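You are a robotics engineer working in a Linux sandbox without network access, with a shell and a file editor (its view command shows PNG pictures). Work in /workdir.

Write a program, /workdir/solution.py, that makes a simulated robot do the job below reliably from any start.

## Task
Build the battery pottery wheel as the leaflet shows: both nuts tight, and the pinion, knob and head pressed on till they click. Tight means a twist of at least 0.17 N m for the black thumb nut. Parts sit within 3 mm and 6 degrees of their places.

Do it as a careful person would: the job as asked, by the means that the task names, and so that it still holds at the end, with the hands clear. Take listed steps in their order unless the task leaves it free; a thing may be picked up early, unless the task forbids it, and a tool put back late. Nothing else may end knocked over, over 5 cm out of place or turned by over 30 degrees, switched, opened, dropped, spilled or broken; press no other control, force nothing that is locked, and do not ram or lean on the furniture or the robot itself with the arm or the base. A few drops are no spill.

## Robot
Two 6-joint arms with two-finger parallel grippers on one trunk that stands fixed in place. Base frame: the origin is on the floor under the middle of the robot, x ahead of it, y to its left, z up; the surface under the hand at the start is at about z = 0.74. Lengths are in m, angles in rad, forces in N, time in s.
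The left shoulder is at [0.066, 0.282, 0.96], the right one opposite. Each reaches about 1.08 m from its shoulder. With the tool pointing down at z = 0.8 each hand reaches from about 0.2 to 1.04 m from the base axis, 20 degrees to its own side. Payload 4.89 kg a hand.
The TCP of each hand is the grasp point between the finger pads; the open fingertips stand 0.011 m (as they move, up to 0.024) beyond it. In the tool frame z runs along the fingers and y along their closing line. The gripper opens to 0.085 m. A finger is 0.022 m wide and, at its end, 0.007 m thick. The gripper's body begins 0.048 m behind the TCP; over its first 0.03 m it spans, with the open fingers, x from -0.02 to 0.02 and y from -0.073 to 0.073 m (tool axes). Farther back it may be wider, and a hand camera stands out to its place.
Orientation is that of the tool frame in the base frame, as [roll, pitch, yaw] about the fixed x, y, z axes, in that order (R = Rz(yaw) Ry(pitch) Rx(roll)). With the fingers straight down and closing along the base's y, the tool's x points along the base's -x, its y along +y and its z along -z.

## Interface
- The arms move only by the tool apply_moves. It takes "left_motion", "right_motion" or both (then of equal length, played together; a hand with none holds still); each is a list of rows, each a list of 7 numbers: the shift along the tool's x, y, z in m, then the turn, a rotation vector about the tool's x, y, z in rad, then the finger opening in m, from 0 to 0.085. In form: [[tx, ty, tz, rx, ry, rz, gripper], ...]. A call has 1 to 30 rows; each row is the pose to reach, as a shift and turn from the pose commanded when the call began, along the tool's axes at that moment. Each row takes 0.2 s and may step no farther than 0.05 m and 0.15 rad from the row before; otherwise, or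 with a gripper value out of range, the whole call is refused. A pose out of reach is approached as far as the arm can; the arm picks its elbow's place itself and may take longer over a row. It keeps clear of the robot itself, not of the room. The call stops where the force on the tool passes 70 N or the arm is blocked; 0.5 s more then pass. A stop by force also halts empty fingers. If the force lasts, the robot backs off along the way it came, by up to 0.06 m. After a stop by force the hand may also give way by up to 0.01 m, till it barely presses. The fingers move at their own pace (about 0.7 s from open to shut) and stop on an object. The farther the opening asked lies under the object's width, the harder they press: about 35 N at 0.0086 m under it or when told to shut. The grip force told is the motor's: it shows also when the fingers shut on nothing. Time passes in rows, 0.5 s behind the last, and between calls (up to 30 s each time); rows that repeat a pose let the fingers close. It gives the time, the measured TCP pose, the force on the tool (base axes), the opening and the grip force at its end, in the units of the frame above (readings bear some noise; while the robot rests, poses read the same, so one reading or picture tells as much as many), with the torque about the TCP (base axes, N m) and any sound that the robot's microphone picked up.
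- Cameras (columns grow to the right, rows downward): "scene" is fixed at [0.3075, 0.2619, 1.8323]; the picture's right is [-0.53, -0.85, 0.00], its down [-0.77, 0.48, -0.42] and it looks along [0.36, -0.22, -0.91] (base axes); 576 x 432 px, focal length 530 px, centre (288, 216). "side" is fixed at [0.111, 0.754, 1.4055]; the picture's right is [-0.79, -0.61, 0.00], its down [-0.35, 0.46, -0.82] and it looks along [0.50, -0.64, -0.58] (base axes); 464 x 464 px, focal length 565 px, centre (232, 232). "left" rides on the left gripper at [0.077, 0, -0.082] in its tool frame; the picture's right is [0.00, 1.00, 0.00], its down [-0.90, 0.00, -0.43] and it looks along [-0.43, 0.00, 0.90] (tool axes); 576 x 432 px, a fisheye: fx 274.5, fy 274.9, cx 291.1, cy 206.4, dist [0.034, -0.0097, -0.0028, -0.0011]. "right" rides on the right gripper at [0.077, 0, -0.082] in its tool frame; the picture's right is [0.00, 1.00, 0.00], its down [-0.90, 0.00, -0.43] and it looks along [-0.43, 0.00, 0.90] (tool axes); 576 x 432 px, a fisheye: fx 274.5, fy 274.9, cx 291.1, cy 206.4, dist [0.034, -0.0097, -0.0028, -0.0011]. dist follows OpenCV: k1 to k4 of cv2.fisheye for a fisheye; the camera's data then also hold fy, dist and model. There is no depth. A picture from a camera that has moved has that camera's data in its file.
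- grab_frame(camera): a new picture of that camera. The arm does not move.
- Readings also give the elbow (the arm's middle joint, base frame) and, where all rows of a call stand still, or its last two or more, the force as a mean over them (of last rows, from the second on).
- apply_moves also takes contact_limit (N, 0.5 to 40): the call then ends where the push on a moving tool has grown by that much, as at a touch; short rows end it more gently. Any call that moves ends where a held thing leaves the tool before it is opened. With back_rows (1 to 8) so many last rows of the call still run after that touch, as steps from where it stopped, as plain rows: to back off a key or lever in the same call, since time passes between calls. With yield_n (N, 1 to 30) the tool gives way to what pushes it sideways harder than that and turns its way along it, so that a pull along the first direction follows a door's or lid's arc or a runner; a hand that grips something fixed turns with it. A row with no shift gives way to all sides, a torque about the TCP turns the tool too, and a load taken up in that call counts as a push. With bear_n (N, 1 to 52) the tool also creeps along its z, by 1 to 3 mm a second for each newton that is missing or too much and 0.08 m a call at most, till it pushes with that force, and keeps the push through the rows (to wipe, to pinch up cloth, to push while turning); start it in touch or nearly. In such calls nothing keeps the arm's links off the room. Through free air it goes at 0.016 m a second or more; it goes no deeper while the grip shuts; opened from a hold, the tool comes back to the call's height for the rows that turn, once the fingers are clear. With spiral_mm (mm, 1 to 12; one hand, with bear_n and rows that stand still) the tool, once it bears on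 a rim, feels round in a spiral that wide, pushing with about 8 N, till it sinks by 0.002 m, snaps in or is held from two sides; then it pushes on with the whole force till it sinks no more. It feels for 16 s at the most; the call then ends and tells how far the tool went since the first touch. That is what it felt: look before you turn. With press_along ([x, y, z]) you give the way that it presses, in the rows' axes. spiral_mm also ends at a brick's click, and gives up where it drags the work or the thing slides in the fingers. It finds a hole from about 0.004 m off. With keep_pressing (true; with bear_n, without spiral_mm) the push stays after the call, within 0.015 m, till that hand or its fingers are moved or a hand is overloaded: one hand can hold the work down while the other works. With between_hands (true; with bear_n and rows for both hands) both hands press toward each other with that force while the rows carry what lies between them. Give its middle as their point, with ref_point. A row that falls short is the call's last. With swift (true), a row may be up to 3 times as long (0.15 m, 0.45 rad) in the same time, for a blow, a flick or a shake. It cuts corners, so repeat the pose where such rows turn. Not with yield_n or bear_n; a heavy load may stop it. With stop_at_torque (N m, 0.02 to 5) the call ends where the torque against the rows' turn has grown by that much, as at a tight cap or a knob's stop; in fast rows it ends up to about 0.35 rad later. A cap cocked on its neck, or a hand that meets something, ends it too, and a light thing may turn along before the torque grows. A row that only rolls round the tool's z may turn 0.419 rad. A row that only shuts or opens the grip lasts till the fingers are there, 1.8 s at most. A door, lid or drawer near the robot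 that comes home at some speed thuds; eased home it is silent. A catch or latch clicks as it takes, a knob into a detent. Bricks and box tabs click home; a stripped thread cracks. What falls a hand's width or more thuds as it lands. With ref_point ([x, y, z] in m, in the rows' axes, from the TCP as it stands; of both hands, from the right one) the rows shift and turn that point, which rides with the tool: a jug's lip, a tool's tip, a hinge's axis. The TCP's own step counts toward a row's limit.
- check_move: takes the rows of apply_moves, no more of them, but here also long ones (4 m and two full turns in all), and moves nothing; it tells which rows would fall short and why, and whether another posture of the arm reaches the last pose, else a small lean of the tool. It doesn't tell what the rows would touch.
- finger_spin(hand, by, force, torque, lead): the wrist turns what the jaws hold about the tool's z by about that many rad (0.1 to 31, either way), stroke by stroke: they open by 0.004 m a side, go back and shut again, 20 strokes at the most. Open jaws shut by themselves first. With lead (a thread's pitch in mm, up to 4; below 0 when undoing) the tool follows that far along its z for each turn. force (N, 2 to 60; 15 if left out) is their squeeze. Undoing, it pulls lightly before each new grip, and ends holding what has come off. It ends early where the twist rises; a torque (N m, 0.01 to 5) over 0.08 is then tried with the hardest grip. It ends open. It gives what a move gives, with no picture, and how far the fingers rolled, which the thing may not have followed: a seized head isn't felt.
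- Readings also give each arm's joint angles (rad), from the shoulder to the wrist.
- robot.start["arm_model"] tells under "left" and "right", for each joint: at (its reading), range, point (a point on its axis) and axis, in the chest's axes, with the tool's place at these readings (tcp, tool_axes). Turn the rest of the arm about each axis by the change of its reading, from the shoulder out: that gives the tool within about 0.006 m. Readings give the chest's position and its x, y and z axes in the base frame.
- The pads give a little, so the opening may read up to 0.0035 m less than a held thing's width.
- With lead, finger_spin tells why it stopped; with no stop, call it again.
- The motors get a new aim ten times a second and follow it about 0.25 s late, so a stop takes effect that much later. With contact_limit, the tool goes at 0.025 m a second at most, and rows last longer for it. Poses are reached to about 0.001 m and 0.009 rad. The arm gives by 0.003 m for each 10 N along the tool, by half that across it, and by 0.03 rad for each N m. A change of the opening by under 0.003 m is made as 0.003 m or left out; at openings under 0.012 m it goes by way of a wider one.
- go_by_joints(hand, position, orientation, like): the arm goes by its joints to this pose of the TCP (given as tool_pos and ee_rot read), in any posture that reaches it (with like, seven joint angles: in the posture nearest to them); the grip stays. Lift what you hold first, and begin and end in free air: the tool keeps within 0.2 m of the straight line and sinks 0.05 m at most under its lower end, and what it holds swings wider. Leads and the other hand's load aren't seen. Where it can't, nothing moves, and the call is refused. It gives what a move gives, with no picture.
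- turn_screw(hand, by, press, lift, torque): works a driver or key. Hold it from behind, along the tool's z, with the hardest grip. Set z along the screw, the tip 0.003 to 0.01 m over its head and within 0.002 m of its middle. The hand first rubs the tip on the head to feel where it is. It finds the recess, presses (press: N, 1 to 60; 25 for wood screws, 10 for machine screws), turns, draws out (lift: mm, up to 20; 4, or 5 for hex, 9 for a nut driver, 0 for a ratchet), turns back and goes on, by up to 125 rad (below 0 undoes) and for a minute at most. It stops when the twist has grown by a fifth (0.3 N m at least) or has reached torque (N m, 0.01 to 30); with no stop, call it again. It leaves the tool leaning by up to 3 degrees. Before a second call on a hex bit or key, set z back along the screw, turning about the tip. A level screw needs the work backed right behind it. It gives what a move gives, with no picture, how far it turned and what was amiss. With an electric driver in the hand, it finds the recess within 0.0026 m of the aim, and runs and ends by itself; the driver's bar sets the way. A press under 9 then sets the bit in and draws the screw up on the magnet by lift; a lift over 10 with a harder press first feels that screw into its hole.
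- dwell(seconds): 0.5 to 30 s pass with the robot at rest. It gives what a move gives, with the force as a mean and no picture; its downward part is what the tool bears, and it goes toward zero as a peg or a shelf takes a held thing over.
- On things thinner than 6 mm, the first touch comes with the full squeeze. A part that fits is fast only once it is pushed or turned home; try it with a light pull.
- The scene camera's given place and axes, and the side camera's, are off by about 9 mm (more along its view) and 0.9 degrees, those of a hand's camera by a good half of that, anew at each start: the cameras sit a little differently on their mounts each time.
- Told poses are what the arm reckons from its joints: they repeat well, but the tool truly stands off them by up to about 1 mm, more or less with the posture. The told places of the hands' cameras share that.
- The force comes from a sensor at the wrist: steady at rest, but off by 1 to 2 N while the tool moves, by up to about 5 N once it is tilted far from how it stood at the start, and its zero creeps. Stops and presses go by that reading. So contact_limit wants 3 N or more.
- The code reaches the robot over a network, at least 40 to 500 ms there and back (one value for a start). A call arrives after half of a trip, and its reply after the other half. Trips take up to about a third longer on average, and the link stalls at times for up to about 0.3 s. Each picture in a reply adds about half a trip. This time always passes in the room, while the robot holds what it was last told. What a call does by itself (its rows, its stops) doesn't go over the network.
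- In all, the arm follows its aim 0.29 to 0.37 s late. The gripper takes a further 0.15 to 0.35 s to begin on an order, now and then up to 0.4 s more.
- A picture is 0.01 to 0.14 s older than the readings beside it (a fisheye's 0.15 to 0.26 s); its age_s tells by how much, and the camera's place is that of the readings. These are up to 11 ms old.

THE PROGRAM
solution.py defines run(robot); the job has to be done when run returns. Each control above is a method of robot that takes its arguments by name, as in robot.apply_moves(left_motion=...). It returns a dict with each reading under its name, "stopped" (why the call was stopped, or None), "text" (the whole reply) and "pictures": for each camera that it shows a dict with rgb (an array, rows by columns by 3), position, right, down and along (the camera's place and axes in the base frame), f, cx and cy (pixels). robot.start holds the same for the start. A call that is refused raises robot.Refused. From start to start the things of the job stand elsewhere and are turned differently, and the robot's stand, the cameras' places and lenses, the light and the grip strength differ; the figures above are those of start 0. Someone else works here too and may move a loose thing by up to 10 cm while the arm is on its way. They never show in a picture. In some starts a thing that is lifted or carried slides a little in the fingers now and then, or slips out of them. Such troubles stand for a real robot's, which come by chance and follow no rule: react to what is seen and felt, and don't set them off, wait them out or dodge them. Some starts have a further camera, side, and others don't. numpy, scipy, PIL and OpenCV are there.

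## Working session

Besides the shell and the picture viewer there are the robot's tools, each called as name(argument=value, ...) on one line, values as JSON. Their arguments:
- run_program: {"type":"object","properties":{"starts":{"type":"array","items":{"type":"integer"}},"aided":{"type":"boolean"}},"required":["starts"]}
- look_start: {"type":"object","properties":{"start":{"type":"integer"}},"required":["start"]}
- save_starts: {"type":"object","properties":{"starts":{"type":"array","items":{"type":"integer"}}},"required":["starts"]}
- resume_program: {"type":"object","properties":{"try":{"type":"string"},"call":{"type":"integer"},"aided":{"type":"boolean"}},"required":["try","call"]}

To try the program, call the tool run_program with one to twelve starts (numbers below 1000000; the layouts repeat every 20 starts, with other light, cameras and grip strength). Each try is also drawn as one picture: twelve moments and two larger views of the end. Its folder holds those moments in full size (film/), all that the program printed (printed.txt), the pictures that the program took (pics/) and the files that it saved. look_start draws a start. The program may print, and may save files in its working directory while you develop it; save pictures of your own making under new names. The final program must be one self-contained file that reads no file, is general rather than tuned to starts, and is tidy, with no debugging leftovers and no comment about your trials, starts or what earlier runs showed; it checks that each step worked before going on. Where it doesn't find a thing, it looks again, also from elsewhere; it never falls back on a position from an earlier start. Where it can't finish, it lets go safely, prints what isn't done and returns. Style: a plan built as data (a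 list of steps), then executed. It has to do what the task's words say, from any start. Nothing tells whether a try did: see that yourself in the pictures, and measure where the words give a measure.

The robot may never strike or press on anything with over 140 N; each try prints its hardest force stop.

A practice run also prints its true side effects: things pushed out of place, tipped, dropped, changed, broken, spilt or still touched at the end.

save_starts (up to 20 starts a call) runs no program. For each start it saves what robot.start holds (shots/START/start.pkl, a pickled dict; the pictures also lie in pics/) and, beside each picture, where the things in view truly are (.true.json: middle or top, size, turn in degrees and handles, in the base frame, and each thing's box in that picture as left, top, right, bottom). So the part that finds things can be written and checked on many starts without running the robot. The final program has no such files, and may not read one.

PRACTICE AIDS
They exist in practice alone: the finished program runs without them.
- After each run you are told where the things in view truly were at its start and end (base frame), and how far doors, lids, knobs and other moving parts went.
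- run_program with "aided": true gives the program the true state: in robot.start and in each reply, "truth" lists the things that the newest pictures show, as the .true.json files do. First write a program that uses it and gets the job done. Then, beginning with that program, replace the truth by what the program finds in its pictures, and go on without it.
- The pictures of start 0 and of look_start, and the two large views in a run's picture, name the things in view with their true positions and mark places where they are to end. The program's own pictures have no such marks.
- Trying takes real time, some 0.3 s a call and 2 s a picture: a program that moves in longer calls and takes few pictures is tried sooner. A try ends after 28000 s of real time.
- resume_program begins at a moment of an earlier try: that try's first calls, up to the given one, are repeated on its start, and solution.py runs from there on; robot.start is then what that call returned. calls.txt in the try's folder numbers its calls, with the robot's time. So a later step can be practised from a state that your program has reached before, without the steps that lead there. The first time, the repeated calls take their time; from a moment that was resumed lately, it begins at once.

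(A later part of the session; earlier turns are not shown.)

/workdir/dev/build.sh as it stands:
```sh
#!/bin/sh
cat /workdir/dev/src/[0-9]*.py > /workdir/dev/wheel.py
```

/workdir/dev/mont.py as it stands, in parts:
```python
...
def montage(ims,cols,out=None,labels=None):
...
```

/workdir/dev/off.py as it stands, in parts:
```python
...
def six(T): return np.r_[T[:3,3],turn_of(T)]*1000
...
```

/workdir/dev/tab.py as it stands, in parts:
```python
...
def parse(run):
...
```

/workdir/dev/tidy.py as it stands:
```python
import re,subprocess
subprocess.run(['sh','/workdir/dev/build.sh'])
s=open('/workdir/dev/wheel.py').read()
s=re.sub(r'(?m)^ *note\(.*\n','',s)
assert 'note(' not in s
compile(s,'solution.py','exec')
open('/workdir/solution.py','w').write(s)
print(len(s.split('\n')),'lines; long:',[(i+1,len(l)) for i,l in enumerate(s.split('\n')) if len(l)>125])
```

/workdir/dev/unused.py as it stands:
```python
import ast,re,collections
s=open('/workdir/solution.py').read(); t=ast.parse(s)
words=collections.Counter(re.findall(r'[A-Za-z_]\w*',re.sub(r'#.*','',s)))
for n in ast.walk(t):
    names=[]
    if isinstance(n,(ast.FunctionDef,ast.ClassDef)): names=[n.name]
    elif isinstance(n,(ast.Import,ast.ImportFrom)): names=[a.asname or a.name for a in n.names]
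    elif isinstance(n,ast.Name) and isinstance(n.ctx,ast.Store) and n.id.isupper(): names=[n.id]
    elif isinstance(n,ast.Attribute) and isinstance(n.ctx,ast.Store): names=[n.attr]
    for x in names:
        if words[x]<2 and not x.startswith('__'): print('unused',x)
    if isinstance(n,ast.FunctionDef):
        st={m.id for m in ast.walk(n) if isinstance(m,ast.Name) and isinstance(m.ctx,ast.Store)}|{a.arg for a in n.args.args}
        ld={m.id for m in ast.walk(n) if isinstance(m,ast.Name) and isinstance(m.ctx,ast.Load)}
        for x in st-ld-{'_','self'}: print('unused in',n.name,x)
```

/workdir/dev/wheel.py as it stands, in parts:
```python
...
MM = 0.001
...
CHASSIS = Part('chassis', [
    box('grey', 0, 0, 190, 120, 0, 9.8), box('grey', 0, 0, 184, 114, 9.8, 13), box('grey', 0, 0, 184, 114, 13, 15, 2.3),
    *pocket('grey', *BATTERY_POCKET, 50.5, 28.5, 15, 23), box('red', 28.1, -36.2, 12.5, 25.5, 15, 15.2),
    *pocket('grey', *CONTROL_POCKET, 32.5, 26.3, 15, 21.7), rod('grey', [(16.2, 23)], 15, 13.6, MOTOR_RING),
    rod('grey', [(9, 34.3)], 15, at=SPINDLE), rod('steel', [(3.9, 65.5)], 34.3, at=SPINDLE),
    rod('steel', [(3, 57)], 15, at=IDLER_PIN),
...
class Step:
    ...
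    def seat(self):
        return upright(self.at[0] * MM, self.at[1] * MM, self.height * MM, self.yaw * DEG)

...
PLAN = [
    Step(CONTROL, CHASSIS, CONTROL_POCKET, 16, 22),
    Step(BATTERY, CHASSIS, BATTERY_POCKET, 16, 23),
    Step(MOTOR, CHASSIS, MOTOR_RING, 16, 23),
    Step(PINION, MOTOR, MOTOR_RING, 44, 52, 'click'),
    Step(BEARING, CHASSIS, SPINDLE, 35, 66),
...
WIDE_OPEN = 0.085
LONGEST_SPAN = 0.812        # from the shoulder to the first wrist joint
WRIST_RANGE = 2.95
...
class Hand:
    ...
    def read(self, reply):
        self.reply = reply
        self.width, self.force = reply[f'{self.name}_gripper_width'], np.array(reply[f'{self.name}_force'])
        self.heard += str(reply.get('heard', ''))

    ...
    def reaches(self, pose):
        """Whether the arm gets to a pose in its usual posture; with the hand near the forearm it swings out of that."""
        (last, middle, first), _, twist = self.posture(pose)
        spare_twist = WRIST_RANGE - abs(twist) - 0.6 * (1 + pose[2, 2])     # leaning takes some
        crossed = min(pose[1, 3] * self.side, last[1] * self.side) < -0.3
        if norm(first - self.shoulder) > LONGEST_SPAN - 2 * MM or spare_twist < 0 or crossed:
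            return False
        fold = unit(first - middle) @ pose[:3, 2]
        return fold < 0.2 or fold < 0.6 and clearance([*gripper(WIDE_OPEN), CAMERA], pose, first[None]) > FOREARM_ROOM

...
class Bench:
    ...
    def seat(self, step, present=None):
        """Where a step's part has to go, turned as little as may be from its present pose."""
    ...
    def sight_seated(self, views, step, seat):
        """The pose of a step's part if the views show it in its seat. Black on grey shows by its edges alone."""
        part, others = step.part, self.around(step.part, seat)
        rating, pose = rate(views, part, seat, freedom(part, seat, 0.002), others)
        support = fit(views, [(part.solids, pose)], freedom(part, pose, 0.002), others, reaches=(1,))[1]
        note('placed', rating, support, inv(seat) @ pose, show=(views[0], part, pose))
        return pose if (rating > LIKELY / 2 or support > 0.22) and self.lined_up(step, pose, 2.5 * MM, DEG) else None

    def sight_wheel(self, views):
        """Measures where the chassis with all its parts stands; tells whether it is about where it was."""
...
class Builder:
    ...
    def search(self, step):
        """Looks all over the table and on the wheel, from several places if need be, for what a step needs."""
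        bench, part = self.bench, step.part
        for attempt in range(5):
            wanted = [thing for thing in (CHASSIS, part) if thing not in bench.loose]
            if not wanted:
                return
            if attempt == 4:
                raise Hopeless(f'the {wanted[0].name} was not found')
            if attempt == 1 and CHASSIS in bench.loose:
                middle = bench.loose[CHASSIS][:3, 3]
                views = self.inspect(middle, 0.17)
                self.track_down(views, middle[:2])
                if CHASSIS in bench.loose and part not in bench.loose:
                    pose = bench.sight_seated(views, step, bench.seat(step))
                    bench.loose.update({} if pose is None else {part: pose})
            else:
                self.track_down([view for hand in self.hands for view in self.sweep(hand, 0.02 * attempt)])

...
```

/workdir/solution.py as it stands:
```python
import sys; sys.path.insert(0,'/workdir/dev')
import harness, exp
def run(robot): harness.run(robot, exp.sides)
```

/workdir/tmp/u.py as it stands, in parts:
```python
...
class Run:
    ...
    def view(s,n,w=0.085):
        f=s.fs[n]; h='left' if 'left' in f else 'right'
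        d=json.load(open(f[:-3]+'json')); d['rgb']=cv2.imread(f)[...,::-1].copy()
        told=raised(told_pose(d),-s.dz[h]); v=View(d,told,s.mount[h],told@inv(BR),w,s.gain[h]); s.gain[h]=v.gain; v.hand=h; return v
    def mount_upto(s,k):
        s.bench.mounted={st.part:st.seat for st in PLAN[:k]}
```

```bash
cd /workdir; grep -h -B4 -A2 ODD runs/034_*/sides.txt | cut -c1-520; grep -h "^R.*span 0.[12]" runs/034_*/sides.txt; awk '$3>12 && $1!~/R/ && NF>8 {print FILENAME, $0}' runs/034_*/sides.txt | cut -c1-120
```

```text
    22 0.085 6.0 [ 0.51  0.35  0.    1.83  2.18  1.57 -0.91] 0.0 None  
    16 0.085 4.9 [0.5  0.42 0.   1.72 2.14 1.57 1.27] 0.01 None  
R12 fold -0.65 g 0.169 span 0.20 right 0 0
    22 0.085 6.1 [-0.68  0.12  0.    2.78  3.37  0.81  2.21] 0.02 None  
   ODD 2 0.085 1.9 [-0.69  0.14  0.    2.78  3.39  0.8   2.21] 0.16 the arm fell short right hand would fall short: row 2 (row 2: the arm would meet the robot's body; short by 0.02 m and 0.0 rad; no clear posture reaches the last pose from here; it does with the tool turned by [0.157, 0.07, 0.209] rad about the base axes) clock: 205.1
left_tool_pos: [0.3799, 0.5594, 1.0001]
left_ee_rot: [-3.138, 0.0, -3.14]
R5 fold -0.19 g 0.108 span 0.19 left 0 0
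R29 fold -0.73 g 0.180 span 0.23 left 0 0
R7 fold -0.65 g 0.170 span 0.26 right 0 0
R23 fold -0.45 g 0.142 span 0.19 left 0 0
R27 fold -0.40 g 0.136 span 0.24 left 0 0
R12 fold -0.65 g 0.169 span 0.20 right 0 0
R20 fold -0.69 g 0.174 span 0.28 left 0 0
runs/034_start0/sides.txt     22 0.029 110.4 [0.21 0.5  0.   2.13 3.7  1.7  0.07] 0.01 None  
runs/034_start0/sides.txt     22 0.085 72.0 [0.89 0.7  0.   1.07 1.94 1.93 1.12] 0.0 None  
runs/034_start0/sides.txt     22 0.085 60.8 [-0.    0.69  0.    1.24  2.36  2.09 -2.32] 0.0 None  
runs/034_start0/sides.txt     22 0.085 82.9 [ 0.28  0.26  0.    1.72  2.14  1.76 -2.31] 0.01 None  
runs/034_start0/sides.txt     22 0.085 47.2 [ 0.33  0.59  0.    1.16  1.75  1.57 -2.55] 0.01 None  
runs/034_start1/sides.txt     22 0.029 47.3 [ 0.01  0.46  0.    2.03  3.51  1.09 -0.29] 0.0 None  
runs/034_start1/sides.txt     22 0.029 31.4 [ 0.51  0.28  0.    2.04  3.01  1.08 -0.52] 0.01 None  
runs/034_start1/sides.txt     22 0.029 53.5 [ 0.29  0.52  0.    1.93  3.53  1.42 -0.09] 0.0 None  
runs/034_start1/sides.txt     22 0.085 32.6 [0.22 0.64 0.   1.36 1.68 2.18 2.1 ] 0.0 None  
runs/034_start1/sides.txt     22 0.085 26.5 [ 0.48  0.73  0.    1.18  1.09  1.83 -0.24] 0.01 None  
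runs/034_start1/sides.txt     22 0.085 28.9 [-0.12  0.12  0.    1.85  2.08  1.51  2.61] 0.01 None  
runs/034_start1/sides.txt     22 0.085 43.6 [ 0.33  0.7   0.    1.13  2.06  2.03 -2.06] 0.0 None  
runs/034_start1/sides.txt     20 0.085 27.3 [0.56 0.43 0.   2.01 2.66 2.21 1.21] 0.01 None  
runs/034_start1/sides.txt     22 0.085 24.4 [0.9  0.81 0.   0.87 1.84 1.89 1.09] 0.01 None  
runs/034_start1/sides.txt     22 0.085 33.6 [0.36 0.67 0.   1.4  1.77 2.12 2.1 ] 0.0 None  
runs/034_start1/sides.txt     22 0.085 25.1 [0.47 0.9  0.   0.82 1.93 2.2  1.21] 0.01 None  
runs/034_start1/sides.txt     22 0.085 32.9 [ 0.64  1.1   0.    0.24  1.34  1.57 -2.28] 0.01 None  
runs/034_start1/sides.txt     22 0.085 35.6 [0.45 0.93 0.   0.71 1.44 2.1  1.96] 0.0 None  
runs/034_start1/sides.txt     22 0.085 32.8 [0.28 0.45 0.   1.66 1.81 2.17 2.08] 0.0 None  
runs/034_start1/sides.txt     22 0.085 26.2 [0.22 0.48 0.   1.77 2.06 2.2  1.89] 0.01 None  
runs/034_start2/sides.txt     22 0.029 27.4 [ 0.07  0.76  0.    1.11  2.01  0.76 -1.38] 0.0 None  
runs/034_start2/sides.txt     22 0.029 24.8 [ 0.26  0.95  0.    0.66  1.57  0.9  -1.63] 0.01 None  
runs/034_start2/sides.txt     22 0.085 82.5 [ 0.39  0.02  0.    1.92  1.94  1.57 -2.47] 0.01 None  
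runs/034_start2/sides.txt     22 0.085 24.8 [-0.37 -0.18  0.    2.35  2.03  0.87  1.35] 0.01 None  
runs/034_start2/sides.txt     20 0.085 38.3 [0.67 0.25 0.   2.28 2.88 2.01 0.86] 0.0 None  
runs/034_start2/sides.txt     22 0.085 93.1 [ 0.27  0.01  0.    1.94  1.95  1.57 -2.73] 0.0 None  
runs/034_start3/sides.txt     22 0.029 31.2 [ 0.07  0.76  0.    1.11  2.    0.77 -1.39] 0.01 None  
runs/034_start3/sides.txt     22 0.029 47.2 [ 0.32  0.5   0.    1.83  3.22  1.19 -0.29] 0.0 None  
runs/034_start3/sides.txt     22 0.085 80.6 [0.28 0.75 0.   1.29 1.74 2.2  2.06] 0.0 None  
runs/034_start3/sides.txt     22 0.085 31.5 [ 0.52  0.18  0.    1.74  1.92  1.58 -2.54] 0.01 None  
runs/034_start3/sides.txt left_joint angles: [-0.808, -0.367, 0.0, 2.234, 1.864, 1.569, -0.805]
runs/034_start3/sides.txt     22 0.085 75.4 [-0.77 -0.17  0.    2.19  1.56  0.86  0.92] 0.0 None  
runs/034_start3/sides.txt     22 0.085 51.4 [0.17 0.62 0.   1.27 1.52 2.18 2.16] 0.01 None  
runs/034_start3/sides.txt     19 0.085 44.3 [ 0.12  0.21  0.    2.37  3.02  1.22 -0.73] 0.0 None  
runs/034_start3/sides.txt     22 0.085 80.6 [0.31 0.76 0.   1.26 2.22 2.13 1.19] 0.01 None  
```

```bash
cd /workdir; python - <<'E'
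import sys; sys.path.insert(0,'tmp'); from ed import *
sub('50',"if norm(first - self.shoulder) > LONGEST_SPAN - 2 * MM or spare_twist < 0 or crossed:","if not SHORTEST_SPAN < norm(first - self.shoulder) < LONGEST_SPAN - 2 * MM or spare_twist < 0 or crossed:")
sub('50',"LONGEST_SPAN = 0.812        # from the shoulder to the first wrist joint","SHORTEST_SPAN, LONGEST_SPAN = 0.25, 0.812       # from the shoulder to the first wrist joint")
sub('70',"""                if CHASSIS in bench.loose and part not in bench.loose:
                    pose = bench.sight_seated(views, step, bench.seat(step))
                    bench.loose.update({} if pose is None else {part: pose})
""","""                if CHASSIS in bench.loose and part not in bench.loose:
                    if (pose := bench.sight_seated(views, step, bench.seat(step))) is not None:
                        bench.loose[part] = pose
""")
E
sh dev/build.sh; python dev/tidy.py; python dev/unused.py; awk 'length>120' solution.py; wc -l solution.py; grep -n "note\|exp\b" solution.py | grep -v np.exp; cat > tmp/u3.py <<'E'
from u import *
R=Run('028_start65'); b=R.bench; R.mount_upto(5); step=PLAN[5]
for ns,w in (((154,),0.0266),((187,189,191),0.085),((133,),0.036)):
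    V=[R.view(n,w) for n in ns]; b.sight_wheel(V); p=b.sight_seated(V,step,b.seat(step)); print(ns,None if p is None else six(inv(b.seat(step))@p))
E
cd tmp; python u3.py; cd ..; cp solution.py tmp/solution_035.py; python -c "
import ast;ast.parse(open('solution.py').read())"; sed -n '/def finish/,/def restand/p' solution.py
```

```text
1948 lines; long: []
unused in curves eye
1947 solution.py
(154,) [0.04 0.23 0.   0.   0.   0.  ]
(187, 189, 191) [-0.03  0.2   0.    0.    0.    0.  ]
(133,) None
    def finish(self, hand, step, seat):
        """Takes the held part from over its seat into it, lets go and checks that it is there."""
        bench, part = self.bench, step.part
        hand.heard = ''
        self.lower(hand, step, seat)
        if step.finish == 'click':
            self.click(hand, part, seat)
        elif step.finish == 'tighten':
            self.tighten(hand, part, seat)
        else:
            self.release(hand)
        if step.finish == 'level':
            return self.level(step)
        view = hand.look()
        bench.mounted[part] = inv(bench.loose[CHASSIS]) @ seat
        if not bench.sight_wheel([view]):
            if step.finish == 'set':
                del bench.mounted[part]
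            raise Lost(CHASSIS, bench.loose.pop(CHASSIS))
        pose = bench.sight_seated([view], step, bench.pose_of(part))
        if pose is None and step.finish == 'set':
            del bench.mounted[part]
            raise Lost(part, seat)
        if pose is not None:
            bench.mounted[part] = inv(bench.loose[CHASSIS]) @ pose

    def restand(self, step, on_stud):
```

run_program(starts=[80,81,82,83,84,85,86,87,88,89,90,91])

```text
start 80: the program ran to its end; ended at 975 s after 323 calls; force stops 0; side effects: none; picture: runs/035_start80/film.png
truly, at the start (base frame, m): wheel chassis middle [0.569, 0.11, 0.776], turned 97.0 degrees; battery pack middle [0.738, 0.106, 0.749], turned 12.0 degrees; blue speed control middle [0.623, 0.287, 0.77], turned -102.0 degrees; motor middle [0.7, 0.2, 0.758], turned -8.0 degrees; black spacer sleeve middle [0.476, 0.27, 0.754], turned -172.0 degrees; brass thrust bearing middle [0.606, -0.035, 0.744], turned -60.0 degrees; yellow idler gear middle [0.532, -0.098, 0.748], turned -154.0 degrees; spindle gear middle [0.624, -0.174, 0.763], turned 170.0 degrees; green wheel cover middle [0.7, 0.445, 0.775], turned -10.0 degrees; purple slip pan middle [0.786, -0.339, 0.753], turned 98.0 degrees; teal guide post middle [0.704, 0.044, 0.771], turned -4.0 degrees; teal guide arm middle [0.542, -0.349, 0.747], turned 35.0 degrees; red pinion middle [0.648, -0.088, 0.748], turned -59.0 degrees; black thumb nut middle [0.456, -0.251, 0.746], turned 171.0 degrees; black thumb nut middle [0.582, -0.251, 0.746], turned -81.0 degrees; white speed knob middle [0.556, 0.301, 0.748], turned 132.0 degrees
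truly, at the end (base frame, m): wheel chassis middle [0.569, 0.11, 0.776], turned 97.0 degrees; battery pack middle [0.604, 0.125, 0.765], turned 97.0 degrees; blue speed control middle [0.591, 0.175, 0.786], turned 97.0 degrees; motor middle [0.542, 0.135, 0.774], turned -77.0 degrees; black spacer sleeve middle [0.551, 0.11, 0.77], turned 104.0 degrees; brass thrust bearing middle [0.573, 0.075, 0.779], turned -66.0 degrees; yellow idler gear middle [0.551, 0.11, 0.792], turned 172.0 degrees; spindle gear middle [0.573, 0.076, 0.807], turned -155.0 degrees; green wheel cover middle [0.569, 0.11, 0.786], turned 97.0 degrees; purple slip pan middle [0.574, 0.075, 0.818], turned 135.0 degrees; teal guide post middle [0.531, 0.141, 0.836], turned -44.0 degrees; teal guide arm middle [0.543, 0.122, 0.857], turned -58.0 degrees; red pinion middle [0.542, 0.135, 0.792], turned -79.0 degrees; black thumb nut middle [0.623, 0.036, 0.811], turned -179.0 degrees; black thumb nut middle [0.514, 0.184, 0.811], turned -59.0 degrees; white speed knob middle [0.591, 0.175, 0.816], turned 124.0 degrees
The pottery wheel is built.

start 81: the program ran to its end; ended at 2339 s after 645 calls; force stops 0; side effects: none; picture: runs/035_start81/film.png
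truly, at the start (base frame, m): wheel chassis middle [0.74, 0.15, 0.776], turned -90.0 degrees; battery pack middle [0.614, 0.419, 0.749], turned -106.0 degrees; blue speed control middle [0.763, 0.336, 0.77], turned 162.0 degrees; motor middle [0.678, 0.345, 0.758], turned -60.0 degrees; black spacer sleeve middle [0.674, 0.007, 0.754], turned -136.0 degrees; brass thrust bearing middle [0.612, 0.161, 0.744], turned -2.0 degrees; yellow idler gear middle [0.655, -0.076, 0.748], turned -29.0 degrees; spindle gear middle [0.78, -0.313, 0.763], turned 21.0 degrees; green wheel cover middle [0.967, 0.499, 0.775], turned -176.0 degrees; purple slip pan middle [0.947, -0.186, 0.753], turned -9.0 degrees; teal guide post middle [0.572, 0.3, 0.771], turned 89.0 degrees; teal guide arm middle [0.852, -0.091, 0.747], turned -112.0 degrees; red pinion middle [0.899, 0.129, 0.748], turned 91.0 degrees; black thumb nut middle [0.728, -0.063, 0.746], turned -162.0 degrees; black thumb nut middle [0.627, 0.04, 0.746], turned -53.0 degrees; white speed knob middle [0.748, 0.282, 0.748], turned -84.0 degrees
truly, at the end (base frame, m): wheel chassis middle [0.74, 0.15, 0.776], turned -90.0 degrees; battery pack middle [0.704, 0.14, 0.765], turned -90.0 degrees; blue speed control middle [0.711, 0.087, 0.786], turned 90.0 degrees; motor middle [0.765, 0.122, 0.774], turned -151.0 degrees; black spacer sleeve middle [0.757, 0.148, 0.77], turned 179.0 degrees; brass thrust bearing middle [0.741, 0.185, 0.779], turned -77.0 degrees; yellow idler gear middle [0.758, 0.148, 0.792], turned -70.0 degrees; spindle gear middle [0.741, 0.185, 0.807], turned 51.0 degrees; green wheel cover middle [0.741, 0.15, 0.786], turned -90.0 degrees; purple slip pan middle [0.742, 0.184, 0.818], turned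 -24.0 degrees; teal guide post middle [0.774, 0.114, 0.836], turned 29.0 degrees; teal guide arm middle [0.765, 0.135, 0.857], turned 115.0 degrees; red pinion middle [0.765, 0.122, 0.792], turned 48.0 degrees; black thumb nut middle [0.696, 0.23, 0.811], turned -146.0 degrees; black thumb nut middle [0.785, 0.07, 0.811], turned -100.0 degrees; white speed knob middle [0.711, 0.087, 0.816], turned -9.0 degrees
The pottery wheel is built.

start 82: the program ran to its end; ended at 932 s after 321 calls; force stops 0; side effects: none; picture: runs/035_start82/film.png
truly, at the start (base frame, m): wheel chassis middle [0.69, -0.05, 0.776], turned -90.0 degrees; battery pack middle [0.57, 0.302, 0.749], turned -169.0 degrees; blue speed control middle [0.524, 0.215, 0.77], turned -146.0 degrees; motor middle [0.813, 0.027, 0.758], turned -63.0 degrees; black spacer sleeve middle [0.752, -0.181, 0.754], turned 29.0 degrees; brass thrust bearing middle [0.553, -0.396, 0.744], turned -86.0 degrees; yellow idler gear middle [0.536, -0.135, 0.748], turned 121.0 degrees; spindle gear middle [0.828, -0.134, 0.763], turned -50.0 degrees; green wheel cover middle [0.759, 0.195, 0.775], turned -97.0 degrees; purple slip pan middle [0.884, -0.392, 0.753], turned 90.0 degrees; teal guide post middle [0.816, -0.196, 0.771], turned 94.0 degrees; teal guide arm middle [0.738, -0.371, 0.747], turned -107.0 degrees; red pinion middle [0.597, 0.17, 0.748], turned -107.0 degrees; black thumb nut middle [0.785, -0.267, 0.746], turned 83.0 degrees; black thumb nut middle [0.588, -0.35, 0.746], turned 79.0 degrees; white speed knob middle [0.725, 0.379, 0.748], turned -42.0 degrees
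truly, at the end (base frame, m): wheel chassis middle [0.689, -0.051, 0.776], turned -90.0 degrees; battery pack middle [0.654, -0.061, 0.765], turned -90.0 degrees; blue speed control middle [0.659, -0.113, 0.786], turned 90.0 degrees; motor middle [0.713, -0.078, 0.774], turned -49.0 degrees; black spacer sleeve middle [0.707, -0.053, 0.77], turned 180.0 degrees; brass thrust bearing middle [0.689, -0.016, 0.779], turned -7.0 degrees; yellow idler gear middle [0.707, -0.053, 0.792], turned -168.0 degrees; spindle gear middle [0.689, -0.016, 0.807], turned -61.0 degrees; green wheel cover middle [0.689, -0.051, 0.786], turned -90.0 degrees; purple slip pan middle [0.689, -0.016, 0.818], turned 106.0 degrees; teal guide post middle [0.723, -0.087, 0.836], turned 35.0 degrees; teal guide arm middle [0.713, -0.066, 0.857], turned 114.0 degrees; red pinion middle [0.713, -0.078, 0.792], turned -158.0 degrees; black thumb nut middle [0.644, 0.029, 0.811], turned 68.0 degrees; black thumb nut middle [0.735, -0.131, 0.811], turned 80.0 degrees; white speed knob middle [0.659, -0.113, 0.816], turned -87.0 degrees
The pottery wheel is built.

start 83: the program ran to its end; ended at 951 s after 340 calls; force stops 0; side effects: none; picture: runs/035_start83/film.png
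truly, at the start (base frame, m): wheel chassis middle [0.725, 0.042, 0.776], turned -93.0 degrees; battery pack middle [0.678, 0.383, 0.749], turned -9.0 degrees; blue speed control middle [0.608, 0.236, 0.77], turned 95.0 degrees; motor middle [0.763, 0.197, 0.758], turned 106.0 degrees; black spacer sleeve middle [0.655, 0.193, 0.754], turned -89.0 degrees; brass thrust bearing middle [0.874, 0.099, 0.744], turned 80.0 degrees; yellow idler gear middle [0.535, -0.045, 0.748], turned 92.0 degrees; spindle gear middle [0.688, -0.255, 0.763], turned -123.0 degrees; green wheel cover middle [0.855, 0.409, 0.775], turned 43.0 degrees; purple slip pan middle [0.802, -0.271, 0.753], turned 86.0 degrees; teal guide post middle [0.562, -0.346, 0.771], turned 97.0 degrees; teal guide arm middle [0.56, -0.131, 0.747], turned -8.0 degrees; red pinion middle [0.552, 0.311, 0.748], turned -135.0 degrees; black thumb nut middle [0.623, -0.246, 0.746], turned -5.0 degrees; black thumb nut middle [0.618, -0.071, 0.746], turned 149.0 degrees; white speed knob middle [0.522, 0.072, 0.748], turned 152.0 degrees
truly, at the end (base frame, m): wheel chassis middle [0.723, 0.041, 0.776], turned -92.0 degrees; battery pack middle [0.687, 0.032, 0.765], turned -92.0 degrees; blue speed control middle [0.691, -0.02, 0.786], turned 88.0 degrees; motor middle [0.747, 0.013, 0.774], turned 14.0 degrees; black spacer sleeve middle [0.74, 0.039, 0.77], turned -135.0 degrees; brass thrust bearing middle [0.725, 0.076, 0.779], turned 3.0 degrees; yellow idler gear middle [0.74, 0.039, 0.792], turned 40.0 degrees; spindle gear middle [0.725, 0.076, 0.807], turned -87.0 degrees; green wheel cover middle [0.724, 0.041, 0.786], turned -92.0 degrees; purple slip pan middle [0.725, 0.076, 0.818], turned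 114.0 degrees; teal guide post middle [0.756, 0.004, 0.836], turned 34.0 degrees; teal guide arm middle [0.747, 0.025, 0.857], turned 113.0 degrees; red pinion middle [0.747, 0.013, 0.792], turned 153.0 degrees; black thumb nut middle [0.682, 0.123, 0.811], turned 6.0 degrees; black thumb nut middle [0.765, -0.04, 0.811], turned 134.0 degrees; white speed knob middle [0.691, -0.02, 0.816], turned 164.0 degrees
The pottery wheel is built.

start 84: the program ran to its end; ended at 972 s after 316 calls; force stops 0; side effects: none; picture: runs/035_start84/film.png
truly, at the start (base frame, m): wheel chassis middle [0.787, 0.136, 0.776], turned 91.0 degrees; battery pack middle [0.81, 0.306, 0.749], turned 13.0 degrees; blue speed control middle [0.616, 0.338, 0.77], turned 67.0 degrees; motor middle [0.533, 0.4, 0.758], turned -111.0 degrees; black spacer sleeve middle [0.758, 0.354, 0.754], turned -140.0 degrees; brass thrust bearing middle [0.639, -0.004, 0.744], turned 109.0 degrees; yellow idler gear middle [0.552, -0.07, 0.748], turned 101.0 degrees; spindle gear middle [0.6, 0.108, 0.763], turned 20.0 degrees; green wheel cover middle [0.821, 0.521, 0.775], turned 26.0 degrees; purple slip pan middle [0.801, -0.177, 0.753], turned -10.0 degrees; teal guide post middle [0.621, -0.306, 0.771], turned 45.0 degrees; teal guide arm middle [0.873, -0.03, 0.747], turned -104.0 degrees; red pinion middle [0.673, 0.407, 0.748], turned -73.0 degrees; black thumb nut middle [0.551, 0.18, 0.746], turned 62.0 degrees; black thumb nut middle [0.613, -0.204, 0.746], turned 152.0 degrees; white speed knob middle [0.646, 0.197, 0.748], turned -177.0 degrees
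truly, at the end (base frame, m): wheel chassis middle [0.786, 0.136, 0.776], turned 91.0 degrees; battery pack middle [0.822, 0.147, 0.765], turned 90.0 degrees; blue speed control middle [0.816, 0.198, 0.786], turned -90.0 degrees; motor middle [0.762, 0.164, 0.774], turned 144.0 degrees; black spacer sleeve middle [0.769, 0.138, 0.77], turned 147.0 degrees; brass thrust bearing middle [0.786, 0.101, 0.779], turned 91.0 degrees; yellow idler gear middle [0.769, 0.138, 0.792], turned 75.0 degrees; spindle gear middle [0.786, 0.101, 0.807], turned 15.0 degrees; green wheel cover middle [0.786, 0.136, 0.786], turned 91.0 degrees; purple slip pan middle [0.786, 0.101, 0.818], turned 6.0 degrees; teal guide post middle [0.752, 0.172, 0.836], turned 150.0 degrees; teal guide arm middle [0.762, 0.151, 0.857], turned -63.0 degrees; red pinion middle [0.762, 0.164, 0.792], turned -145.0 degrees; black thumb nut middle [0.74, 0.216, 0.811], turned 61.0 degrees; black thumb nut middle [0.832, 0.057, 0.811], turned 170.0 degrees; white speed knob middle [0.816, 0.198, 0.816], turned -163.0 degrees
The pottery wheel is built.

start 85: the program ran to its end; ended at 1005 s after 336 calls; force stops 0; side effects: none; picture: runs/035_start85/film.png
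truly, at the start (base frame, m): wheel chassis middle [0.795, -0.035, 0.776], turned -2.0 degrees; battery pack middle [0.67, 0.098, 0.749], turned 34.0 degrees; blue speed control middle [0.807, 0.117, 0.77], turned 120.0 degrees; motor middle [0.759, 0.209, 0.758], turned -75.0 degrees; black spacer sleeve middle [0.618, -0.365, 0.754], turned 33.0 degrees; brass thrust bearing middle [0.684, -0.159, 0.744], turned 41.0 degrees; yellow idler gear middle [0.874, 0.146, 0.748], turned -146.0 degrees; spindle gear middle [0.692, -0.397, 0.763], turned -142.0 degrees; green wheel cover middle [0.779, 0.349, 0.775], turned -164.0 degrees; purple slip pan middle [0.934, -0.326, 0.753], turned -131.0 degrees; teal guide post middle [0.593, -0.132, 0.771], turned -32.0 degrees; teal guide arm middle [0.656, -0.287, 0.747], turned -113.0 degrees; red pinion middle [0.758, 0.106, 0.748], turned -70.0 degrees; black thumb nut middle [0.613, -0.015, 0.746], turned -80.0 degrees; black thumb nut middle [0.758, -0.307, 0.746], turned 95.0 degrees; white speed knob middle [0.587, 0.085, 0.748], turned -118.0 degrees
truly, at the end (base frame, m): wheel chassis middle [0.769, -0.023, 0.776], turned -3.0 degrees; battery pack middle [0.778, -0.06, 0.765], turned -3.0 degrees; blue speed control middle [0.83, -0.056, 0.786], turned 177.0 degrees; motor middle [0.798, 0.0, 0.774], turned -47.0 degrees; black spacer sleeve middle [0.772, -0.006, 0.77], turned 60.0 degrees; brass thrust bearing middle [0.734, -0.022, 0.779], turned 8.0 degrees; yellow idler gear middle [0.772, -0.006, 0.792], turned -111.0 degrees; spindle gear middle [0.734, -0.021, 0.807], turned -121.0 degrees; green wheel cover middle [0.769, -0.022, 0.786], turned -3.0 degrees; purple slip pan middle [0.733, -0.02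, 0.818], turned -104.0 degrees; teal guide post middle [0.806, 0.01, 0.836], turned -21.0 degrees; teal guide arm middle [0.785, 0.0, 0.857], turned -155.0 degrees; red pinion middle [0.798, 0.0, 0.792], turned -61.0 degrees; black thumb nut middle [0.687, -0.064, 0.811], turned -81.0 degrees; black thumb nut middle [0.851, 0.018, 0.811], turned 125.0 degrees; white speed knob middle [0.83, -0.056, 0.816], turned -135.0 degrees
The pottery wheel is built.

start 86: the program ran to its end; ended at 1640 s after 543 calls; force stops 0; side effects: none; picture: runs/035_start86/film.png
truly, at the start (base frame, m): wheel chassis middle [0.769, 0.055, 0.776], turned -114.0 degrees; battery pack middle [0.531, -0.014, 0.749], turned 56.0 degrees; blue speed control middle [0.725, 0.223, 0.77], turned 147.0 degrees; motor middle [0.7, 0.286, 0.758], turned -15.0 degrees; black spacer sleeve middle [0.833, -0.133, 0.754], turned -2.0 degrees; brass thrust bearing middle [0.576, -0.227, 0.744], turned -68.0 degrees; yellow idler gear middle [0.623, 0.026, 0.748], turned 56.0 degrees; spindle gear middle [0.614, -0.053, 0.763], turned -55.0 degrees; green wheel cover middle [0.625, 0.426, 0.775], turned 35.0 degrees; purple slip pan middle [0.628, -0.389, 0.753], turned 107.0 degrees; teal guide post middle [0.747, -0.307, 0.771], turned -12.0 degrees; teal guide arm middle [0.598, -0.158, 0.747], turned 81.0 degrees; red pinion middle [0.574, 0.123, 0.748], turned -140.0 degrees; black thumb nut middle [0.525, -0.121, 0.746], turned -83.0 degrees; black thumb nut middle [0.866, -0.33, 0.746], turned 48.0 degrees; white speed knob middle [0.641, 0.178, 0.748], turned 45.0 degrees
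truly, at the end (base frame, m): wheel chassis middle [0.769, 0.056, 0.776], turned -114.0 degrees; battery pack middle [0.732, 0.062, 0.765], turned -114.0 degrees; blue speed control middle [0.717, 0.012, 0.786], turned -114.0 degrees; motor middle [0.78, 0.021, 0.774], turned 36.0 degrees; black spacer sleeve middle [0.784, 0.047, 0.77], turned 65.0 degrees; brass thrust bearing middle [0.783, 0.088, 0.779], turned -48.0 degrees; yellow idler gear middle [0.784, 0.047, 0.792], turned -42.0 degrees; spindle gear middle [0.783, 0.088, 0.807], turned -38.0 degrees; green wheel cover middle [0.769, 0.056, 0.786], turned -114.0 degrees; purple slip pan middle [0.784, 0.088, 0.818], turned 144.0 degrees; teal guide post middle [0.786, 0.009, 0.836], turned 65.0 degrees; teal guide arm middle [0.785, 0.032, 0.857], turned 91.0 degrees; red pinion middle [0.78, 0.021, 0.792], turned 159.0 degrees; black thumb nut middle [0.777, -0.036, 0.811], turned -93.0 degrees; black thumb nut middle [0.761, 0.147, 0.811], turned 71.0 degrees; white speed knob middle [0.717, 0.012, 0.816], turned 35.0 degrees
The pottery wheel is built.

start 87: the program ran to its end; ended at 993 s after 336 calls; force stops 0; side effects: none; picture: runs/035_start87/film.png
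truly, at the start (base frame, m): wheel chassis middle [0.799, 0.171, 0.776], turned -168.0 degrees; battery pack middle [0.74, 0.468, 0.749], turned 156.0 degrees; blue speed control middle [0.639, 0.306, 0.77], turned -130.0 degrees; motor middle [0.586, 0.057, 0.758], turned 131.0 degrees; black spacer sleeve middle [0.668, 0.163, 0.754], turned 3.0 degrees; brass thrust bearing middle [0.873, -0.146, 0.744], turned -25.0 degrees; yellow idler gear middle [0.646, 0.403, 0.748], turned -73.0 degrees; spindle gear middle [0.684, -0.064, 0.763], turned 84.0 degrees; green wheel cover middle [0.882, 0.533, 0.775], turned 90.0 degrees; purple slip pan middle [0.912, -0.266, 0.753], turned -13.0 degrees; teal guide post middle [0.723, 0.055, 0.771], turned -95.0 degrees; teal guide arm middle [0.682, -0.145, 0.747], turned -138.0 degrees; red pinion middle [0.847, 0.29, 0.748], turned -116.0 degrees; black thumb nut middle [0.793, 0.023, 0.746], turned 68.0 degrees; black thumb nut middle [0.629, -0.256, 0.746], turned 80.0 degrees; white speed knob middle [0.754, 0.403, 0.748], turned -20.0 degrees
truly, at the end (base frame, m): wheel chassis middle [0.801, 0.171, 0.776], turned -168.0 degrees; battery pack middle [0.783, 0.205, 0.765], turned -168.0 degrees; blue speed control middle [0.734, 0.187, 0.786], turned -168.0 degrees; motor middle [0.778, 0.142, 0.774], turned 159.0 degrees; black spacer sleeve middle [0.803, 0.154, 0.77], turned 31.0 degrees; brass thrust bearing middle [0.835, 0.179, 0.779], turned 16.0 degrees; yellow idler gear middle [0.802, 0.154, 0.792], turned -51.0 degrees; spindle gear middle [0.835, 0.179, 0.807], turned 104.0 degrees; green wheel cover middle [0.801, 0.172, 0.786], turned -168.0 degrees; purple slip pan middle [0.835, 0.179,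 0.818], turned 30.0 degrees; teal guide post middle [0.773, 0.131, 0.836], turned 25.0 degrees; teal guide arm middle [0.791, 0.145, 0.857], turned 37.0 degrees; red pinion middle [0.778, 0.142, 0.792], turned -42.0 degrees; black thumb nut middle [0.869, 0.232, 0.811], turned 38.0 degrees; black thumb nut middle [0.732, 0.11, 0.811], turned 93.0 degrees; white speed knob middle [0.734, 0.187, 0.816], turned -38.0 degrees
The pottery wheel is built.

start 88: the program ran to its end; ended at 991 s after 364 calls; force stops 0; side effects: none; picture: runs/035_start88/film.png
truly, at the start (base frame, m): wheel chassis middle [0.613, 0.04, 0.776], turned 93.0 degrees; battery pack middle [0.567, 0.236, 0.749], turned -93.0 degrees; blue speed control middle [0.515, 0.287, 0.77], turned -137.0 degrees; motor middle [0.48, -0.057, 0.758], turned -121.0 degrees; black spacer sleeve middle [0.642, -0.208, 0.754], turned -125.0 degrees; brass thrust bearing middle [0.456, -0.303, 0.744], turned 166.0 degrees; yellow idler gear middle [0.486, 0.114, 0.748], turned 98.0 degrees; spindle gear middle [0.661, -0.14, 0.763], turned -92.0 degrees; green wheel cover middle [0.742, 0.314, 0.775], turned 166.0 degrees; purple slip pan middle [0.671, -0.448, 0.753], turned -137.0 degrees; teal guide post middle [0.726, -0.19, 0.771], turned 73.0 degrees; teal guide arm middle [0.542, -0.156, 0.747], turned 165.0 degrees; red pinion middle [0.474, -0.001, 0.748], turned 0.0 degrees; black thumb nut middle [0.594, -0.25, 0.746], turned 13.0 degrees; black thumb nut middle [0.676, -0.292, 0.746], turned -175.0 degrees; white speed knob middle [0.755, 0.131, 0.748], turned 27.0 degrees
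truly, at the end (base frame, m): wheel chassis middle [0.61, 0.041, 0.776], turned 92.0 degrees; battery pack middle [0.646, 0.052, 0.765], turned 92.0 degrees; blue speed control middle [0.637, 0.104, 0.786], turned 92.0 degrees; motor middle [0.585, 0.067, 0.774], turned -164.0 degrees; black spacer sleeve middle [0.593, 0.042, 0.77], turned -61.0 degrees; brass thrust bearing middle [0.612, 0.006, 0.779], turned -103.0 degrees; yellow idler gear middle [0.593, 0.042, 0.792], turned 48.0 degrees; spindle gear middle [0.612, 0.006, 0.807], turned -81.0 degrees; green wheel cover middle [0.611, 0.041, 0.786], turned 92.0 degrees; purple slip pan middle [0.613, 0.006, 0.818], turned -90.0 degrees; teal guide post middle [0.576, 0.074, 0.836], turned 163.0 degrees; teal guide arm middle [0.586, 0.054, 0.857], turned -63.0 degrees; red pinion middle [0.585, 0.067, 0.792], turned -28.0 degrees; black thumb nut middle [0.659, -0.037, 0.811], turned 20.0 degrees; black thumb nut middle [0.562, 0.119, 0.811], turned -153.0 degrees; white speed knob middle [0.637, 0.104, 0.816], turned 31.0 degrees
The pottery wheel is built.

start 89: the program ran to its end; ended at 1109 s after 385 calls; force stops 0; side effects: none; picture: runs/035_start89/film.png
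truly, at the start (base frame, m): wheel chassis middle [0.764, 0.043, 0.776], turned -95.0 degrees; battery pack middle [0.63, -0.079, 0.749], turned -150.0 degrees; blue speed control middle [0.823, 0.217, 0.77], turned -50.0 degrees; motor middle [0.696, 0.271, 0.758], turned 134.0 degrees; black spacer sleeve middle [0.725, -0.211, 0.754], turned 123.0 degrees; brass thrust bearing middle [0.871, -0.063, 0.744], turned -165.0 degrees; yellow idler gear middle [0.888, 0.156, 0.748], turned 83.0 degrees; spindle gear middle [0.655, 0.207, 0.763], turned 80.0 degrees; green wheel cover middle [0.873, 0.353, 0.775], turned 97.0 degrees; purple slip pan middle [0.832, -0.37, 0.753], turned -79.0 degrees; teal guide post middle [0.854, -0.143, 0.771], turned 50.0 degrees; teal guide arm middle [0.774, -0.256, 0.747], turned 73.0 degrees; red pinion middle [0.601, 0.077, 0.748], turned 71.0 degrees; black thumb nut middle [0.609, -0.163, 0.746], turned -157.0 degrees; black thumb nut middle [0.831, -0.278, 0.746], turned -59.0 degrees; white speed knob middle [0.561, 0.209, 0.748], turned 9.0 degrees
truly, at the end (base frame, m): wheel chassis middle [0.763, 0.044, 0.776], turned -95.0 degrees; battery pack middle [0.727, 0.038, 0.765], turned -95.0 degrees; blue speed control middle [0.728, -0.015, 0.786], turned -95.0 degrees; motor middle [0.785, 0.015, 0.774], turned 28.0 degrees; black spacer sleeve middle [0.78, 0.041, 0.77], turned -137.0 degrees; brass thrust bearing middle [0.766, 0.079, 0.779], turned -84.0 degrees; yellow idler gear middle [0.78, 0.041, 0.792], turned 5.0 degrees; spindle gear middle [0.766, 0.08, 0.807], turned 54.0 degrees; green wheel cover middle [0.763, 0.045, 0.786], turned -95.0 degrees; purple slip pan middle [0.767, 0.08, 0.818],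 turned -54.0 degrees; teal guide post middle [0.794, 0.006, 0.836], turned 130.0 degrees; teal guide arm middle [0.785, 0.027, 0.857], turned 113.0 degrees; red pinion middle [0.785, 0.015, 0.792], turned 21.0 degrees; black thumb nut middle [0.725, 0.128, 0.811], turned -159.0 degrees; black thumb nut middle [0.801, -0.039, 0.811], turned -121.0 degrees; white speed knob middle [0.728, -0.015, 0.816], turned 5.0 degrees
The pottery wheel is built.

start 90: the program ran to its end; ended at 1249 s after 426 calls; force stops 0; side effects: none; picture: runs/035_start90/film.png
truly, at the start (base frame, m): wheel chassis middle [0.544, 0.168, 0.776], turned 154.0 degrees; battery pack middle [0.477, 0.388, 0.749], turned -92.0 degrees; blue speed control middle [0.7, 0.322, 0.77], turned 166.0 degrees; motor middle [0.54, 0.345, 0.758], turned -81.0 degrees; black spacer sleeve middle [0.429, 0.301, 0.754], turned 146.0 degrees; brass thrust bearing middle [0.665, 0.029, 0.744], turned 45.0 degrees; yellow idler gear middle [0.561, -0.078, 0.748], turned -2.0 degrees; spindle gear middle [0.448, -0.013, 0.763], turned 25.0 degrees; green wheel cover middle [0.767, 0.524, 0.775], turned -136.0 degrees; purple slip pan middle [0.688, -0.122, 0.753], turned 72.0 degrees; teal guide post middle [0.775, 0.2, 0.771], turned -43.0 degrees; teal guide arm middle [0.544, -0.175, 0.747], turned -144.0 degrees; red pinion middle [0.722, 0.217, 0.748], turned -106.0 degrees; black thumb nut middle [0.748, 0.098, 0.746], turned 100.0 degrees; black thumb nut middle [0.477, -0.188, 0.746], turned 39.0 degrees; white speed knob middle [0.476, 0.486, 0.748], turned -46.0 degrees
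truly, at the end (base frame, m): wheel chassis middle [0.544, 0.169, 0.776], turned 154.0 degrees; battery pack middle [0.55, 0.205, 0.765], turned 154.0 degrees; blue speed control middle [0.502, 0.223, 0.786], turned 154.0 degrees; motor middle [0.509, 0.159, 0.774], turned -106.0 degrees; black spacer sleeve middle [0.535, 0.154, 0.77], turned 136.0 degrees; brass thrust bearing middle [0.575, 0.154, 0.779], turned 34.0 degrees; yellow idler gear middle [0.536, 0.154, 0.792], turned 34.0 degrees; spindle gear middle [0.576, 0.154, 0.807], turned 44.0 degrees; green wheel cover middle [0.545, 0.169, 0.786], turned 154.0 degrees; purple slip pan middle [0.577, 0.154, 0.818], turned 90.0 degrees; teal guide post middle [0.499, 0.154, 0.836], turned -53.0 degrees; teal guide arm middle [0.522, 0.154, 0.857], turned 0.0 degrees; red pinion middle [0.509, 0.159, 0.792], turned -100.0 degrees; black thumb nut middle [0.636, 0.175, 0.811], turned 95.0 degrees; black thumb nut middle [0.453, 0.163, 0.811], turned 61.0 degrees; white speed knob middle [0.502, 0.223, 0.816], turned -87.0 degrees
The pottery wheel is built.

start 91: the program ran to its end; ended at 1076 s after 343 calls; force stops 0; side effects: none; picture: runs/035_start91/film.png
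truly, at the start (base frame, m): wheel chassis middle [0.69, 0.1, 0.776], turned -90.0 degrees; battery pack middle [0.794, 0.198, 0.749], turned -11.0 degrees; blue speed control middle [0.61, 0.391, 0.77], turned -169.0 degrees; motor middle [0.585, 0.278, 0.758], turned -135.0 degrees; black spacer sleeve middle [0.534, -0.09, 0.754], turned -119.0 degrees; brass thrust bearing middle [0.586, -0.04, 0.744], turned -40.0 degrees; yellow idler gear middle [0.734, -0.259, 0.748], turned 86.0 degrees; spindle gear middle [0.809, 0.013, 0.763], turned 174.0 degrees; green wheel cover middle [0.857, 0.451, 0.775], turned 172.0 degrees; purple slip pan middle [0.85, -0.234, 0.753], turned 74.0 degrees; teal guide post middle [0.632, -0.04, 0.771], turned -23.0 degrees; teal guide arm middle [0.607, -0.312, 0.747], turned -44.0 degrees; red pinion middle [0.829, 0.103, 0.748], turned 19.0 degrees; black thumb nut middle [0.585, 0.052, 0.746], turned 119.0 degrees; black thumb nut middle [0.597, -0.176, 0.746], turned 13.0 degrees; white speed knob middle [0.806, 0.309, 0.748], turned 87.0 degrees
truly, at the end (base frame, m): wheel chassis middle [0.69, 0.101, 0.776], turned -90.0 degrees; battery pack middle [0.654, 0.091, 0.765], turned -90.0 degrees; blue speed control middle [0.66, 0.039, 0.786], turned 90.0 degrees; motor middle [0.714, 0.073, 0.774], turned 135.0 degrees; black spacer sleeve middle [0.707, 0.099, 0.77], turned -164.0 degrees; brass thrust bearing middle [0.69, 0.136, 0.779], turned 35.0 degrees; yellow idler gear middle [0.707, 0.099, 0.792], turned -157.0 degrees; spindle gear middle [0.69, 0.136, 0.807], turned 170.0 degrees; green wheel cover middle [0.69, 0.101, 0.786], turned -90.0 degrees; purple slip pan middle [0.69, 0.136, 0.818], turned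 104.0 degrees; teal guide post middle [0.724, 0.065, 0.836], turned 8.0 degrees; teal guide arm middle [0.715, 0.086, 0.857], turned 113.0 degrees; red pinion middle [0.714, 0.073, 0.792], turned -36.0 degrees; black thumb nut middle [0.645, 0.181, 0.811], turned 87.0 degrees; black thumb nut middle [0.735, 0.021, 0.811], turned 13.0 degrees; white speed knob middle [0.66, 0.039, 0.816], turned 71.0 degrees
The pottery wheel is built.
```

```bash
cd /workdir
cp -r dev/src tmp/src_035; python - <<'E'
import sys,glob,cv2; sys.path.insert(0,'dev'); from mont import montage
ims=[];lab=[]
for s in range(80,92):
    fs=sorted(glob.glob(f'runs/035_start{s}/pics/*.png'),key=lambda f:int(f.split('/')[-1].split('_')[0]))
    ims.append(cv2.resize(cv2.imread(fs[-2])[20:340,110:470,::-1],None,fx=0.95,fy=0.95)); lab.append(s)
montage(ims,4,'tmp/a.png',lab)
E
```

```text
(no output)
```

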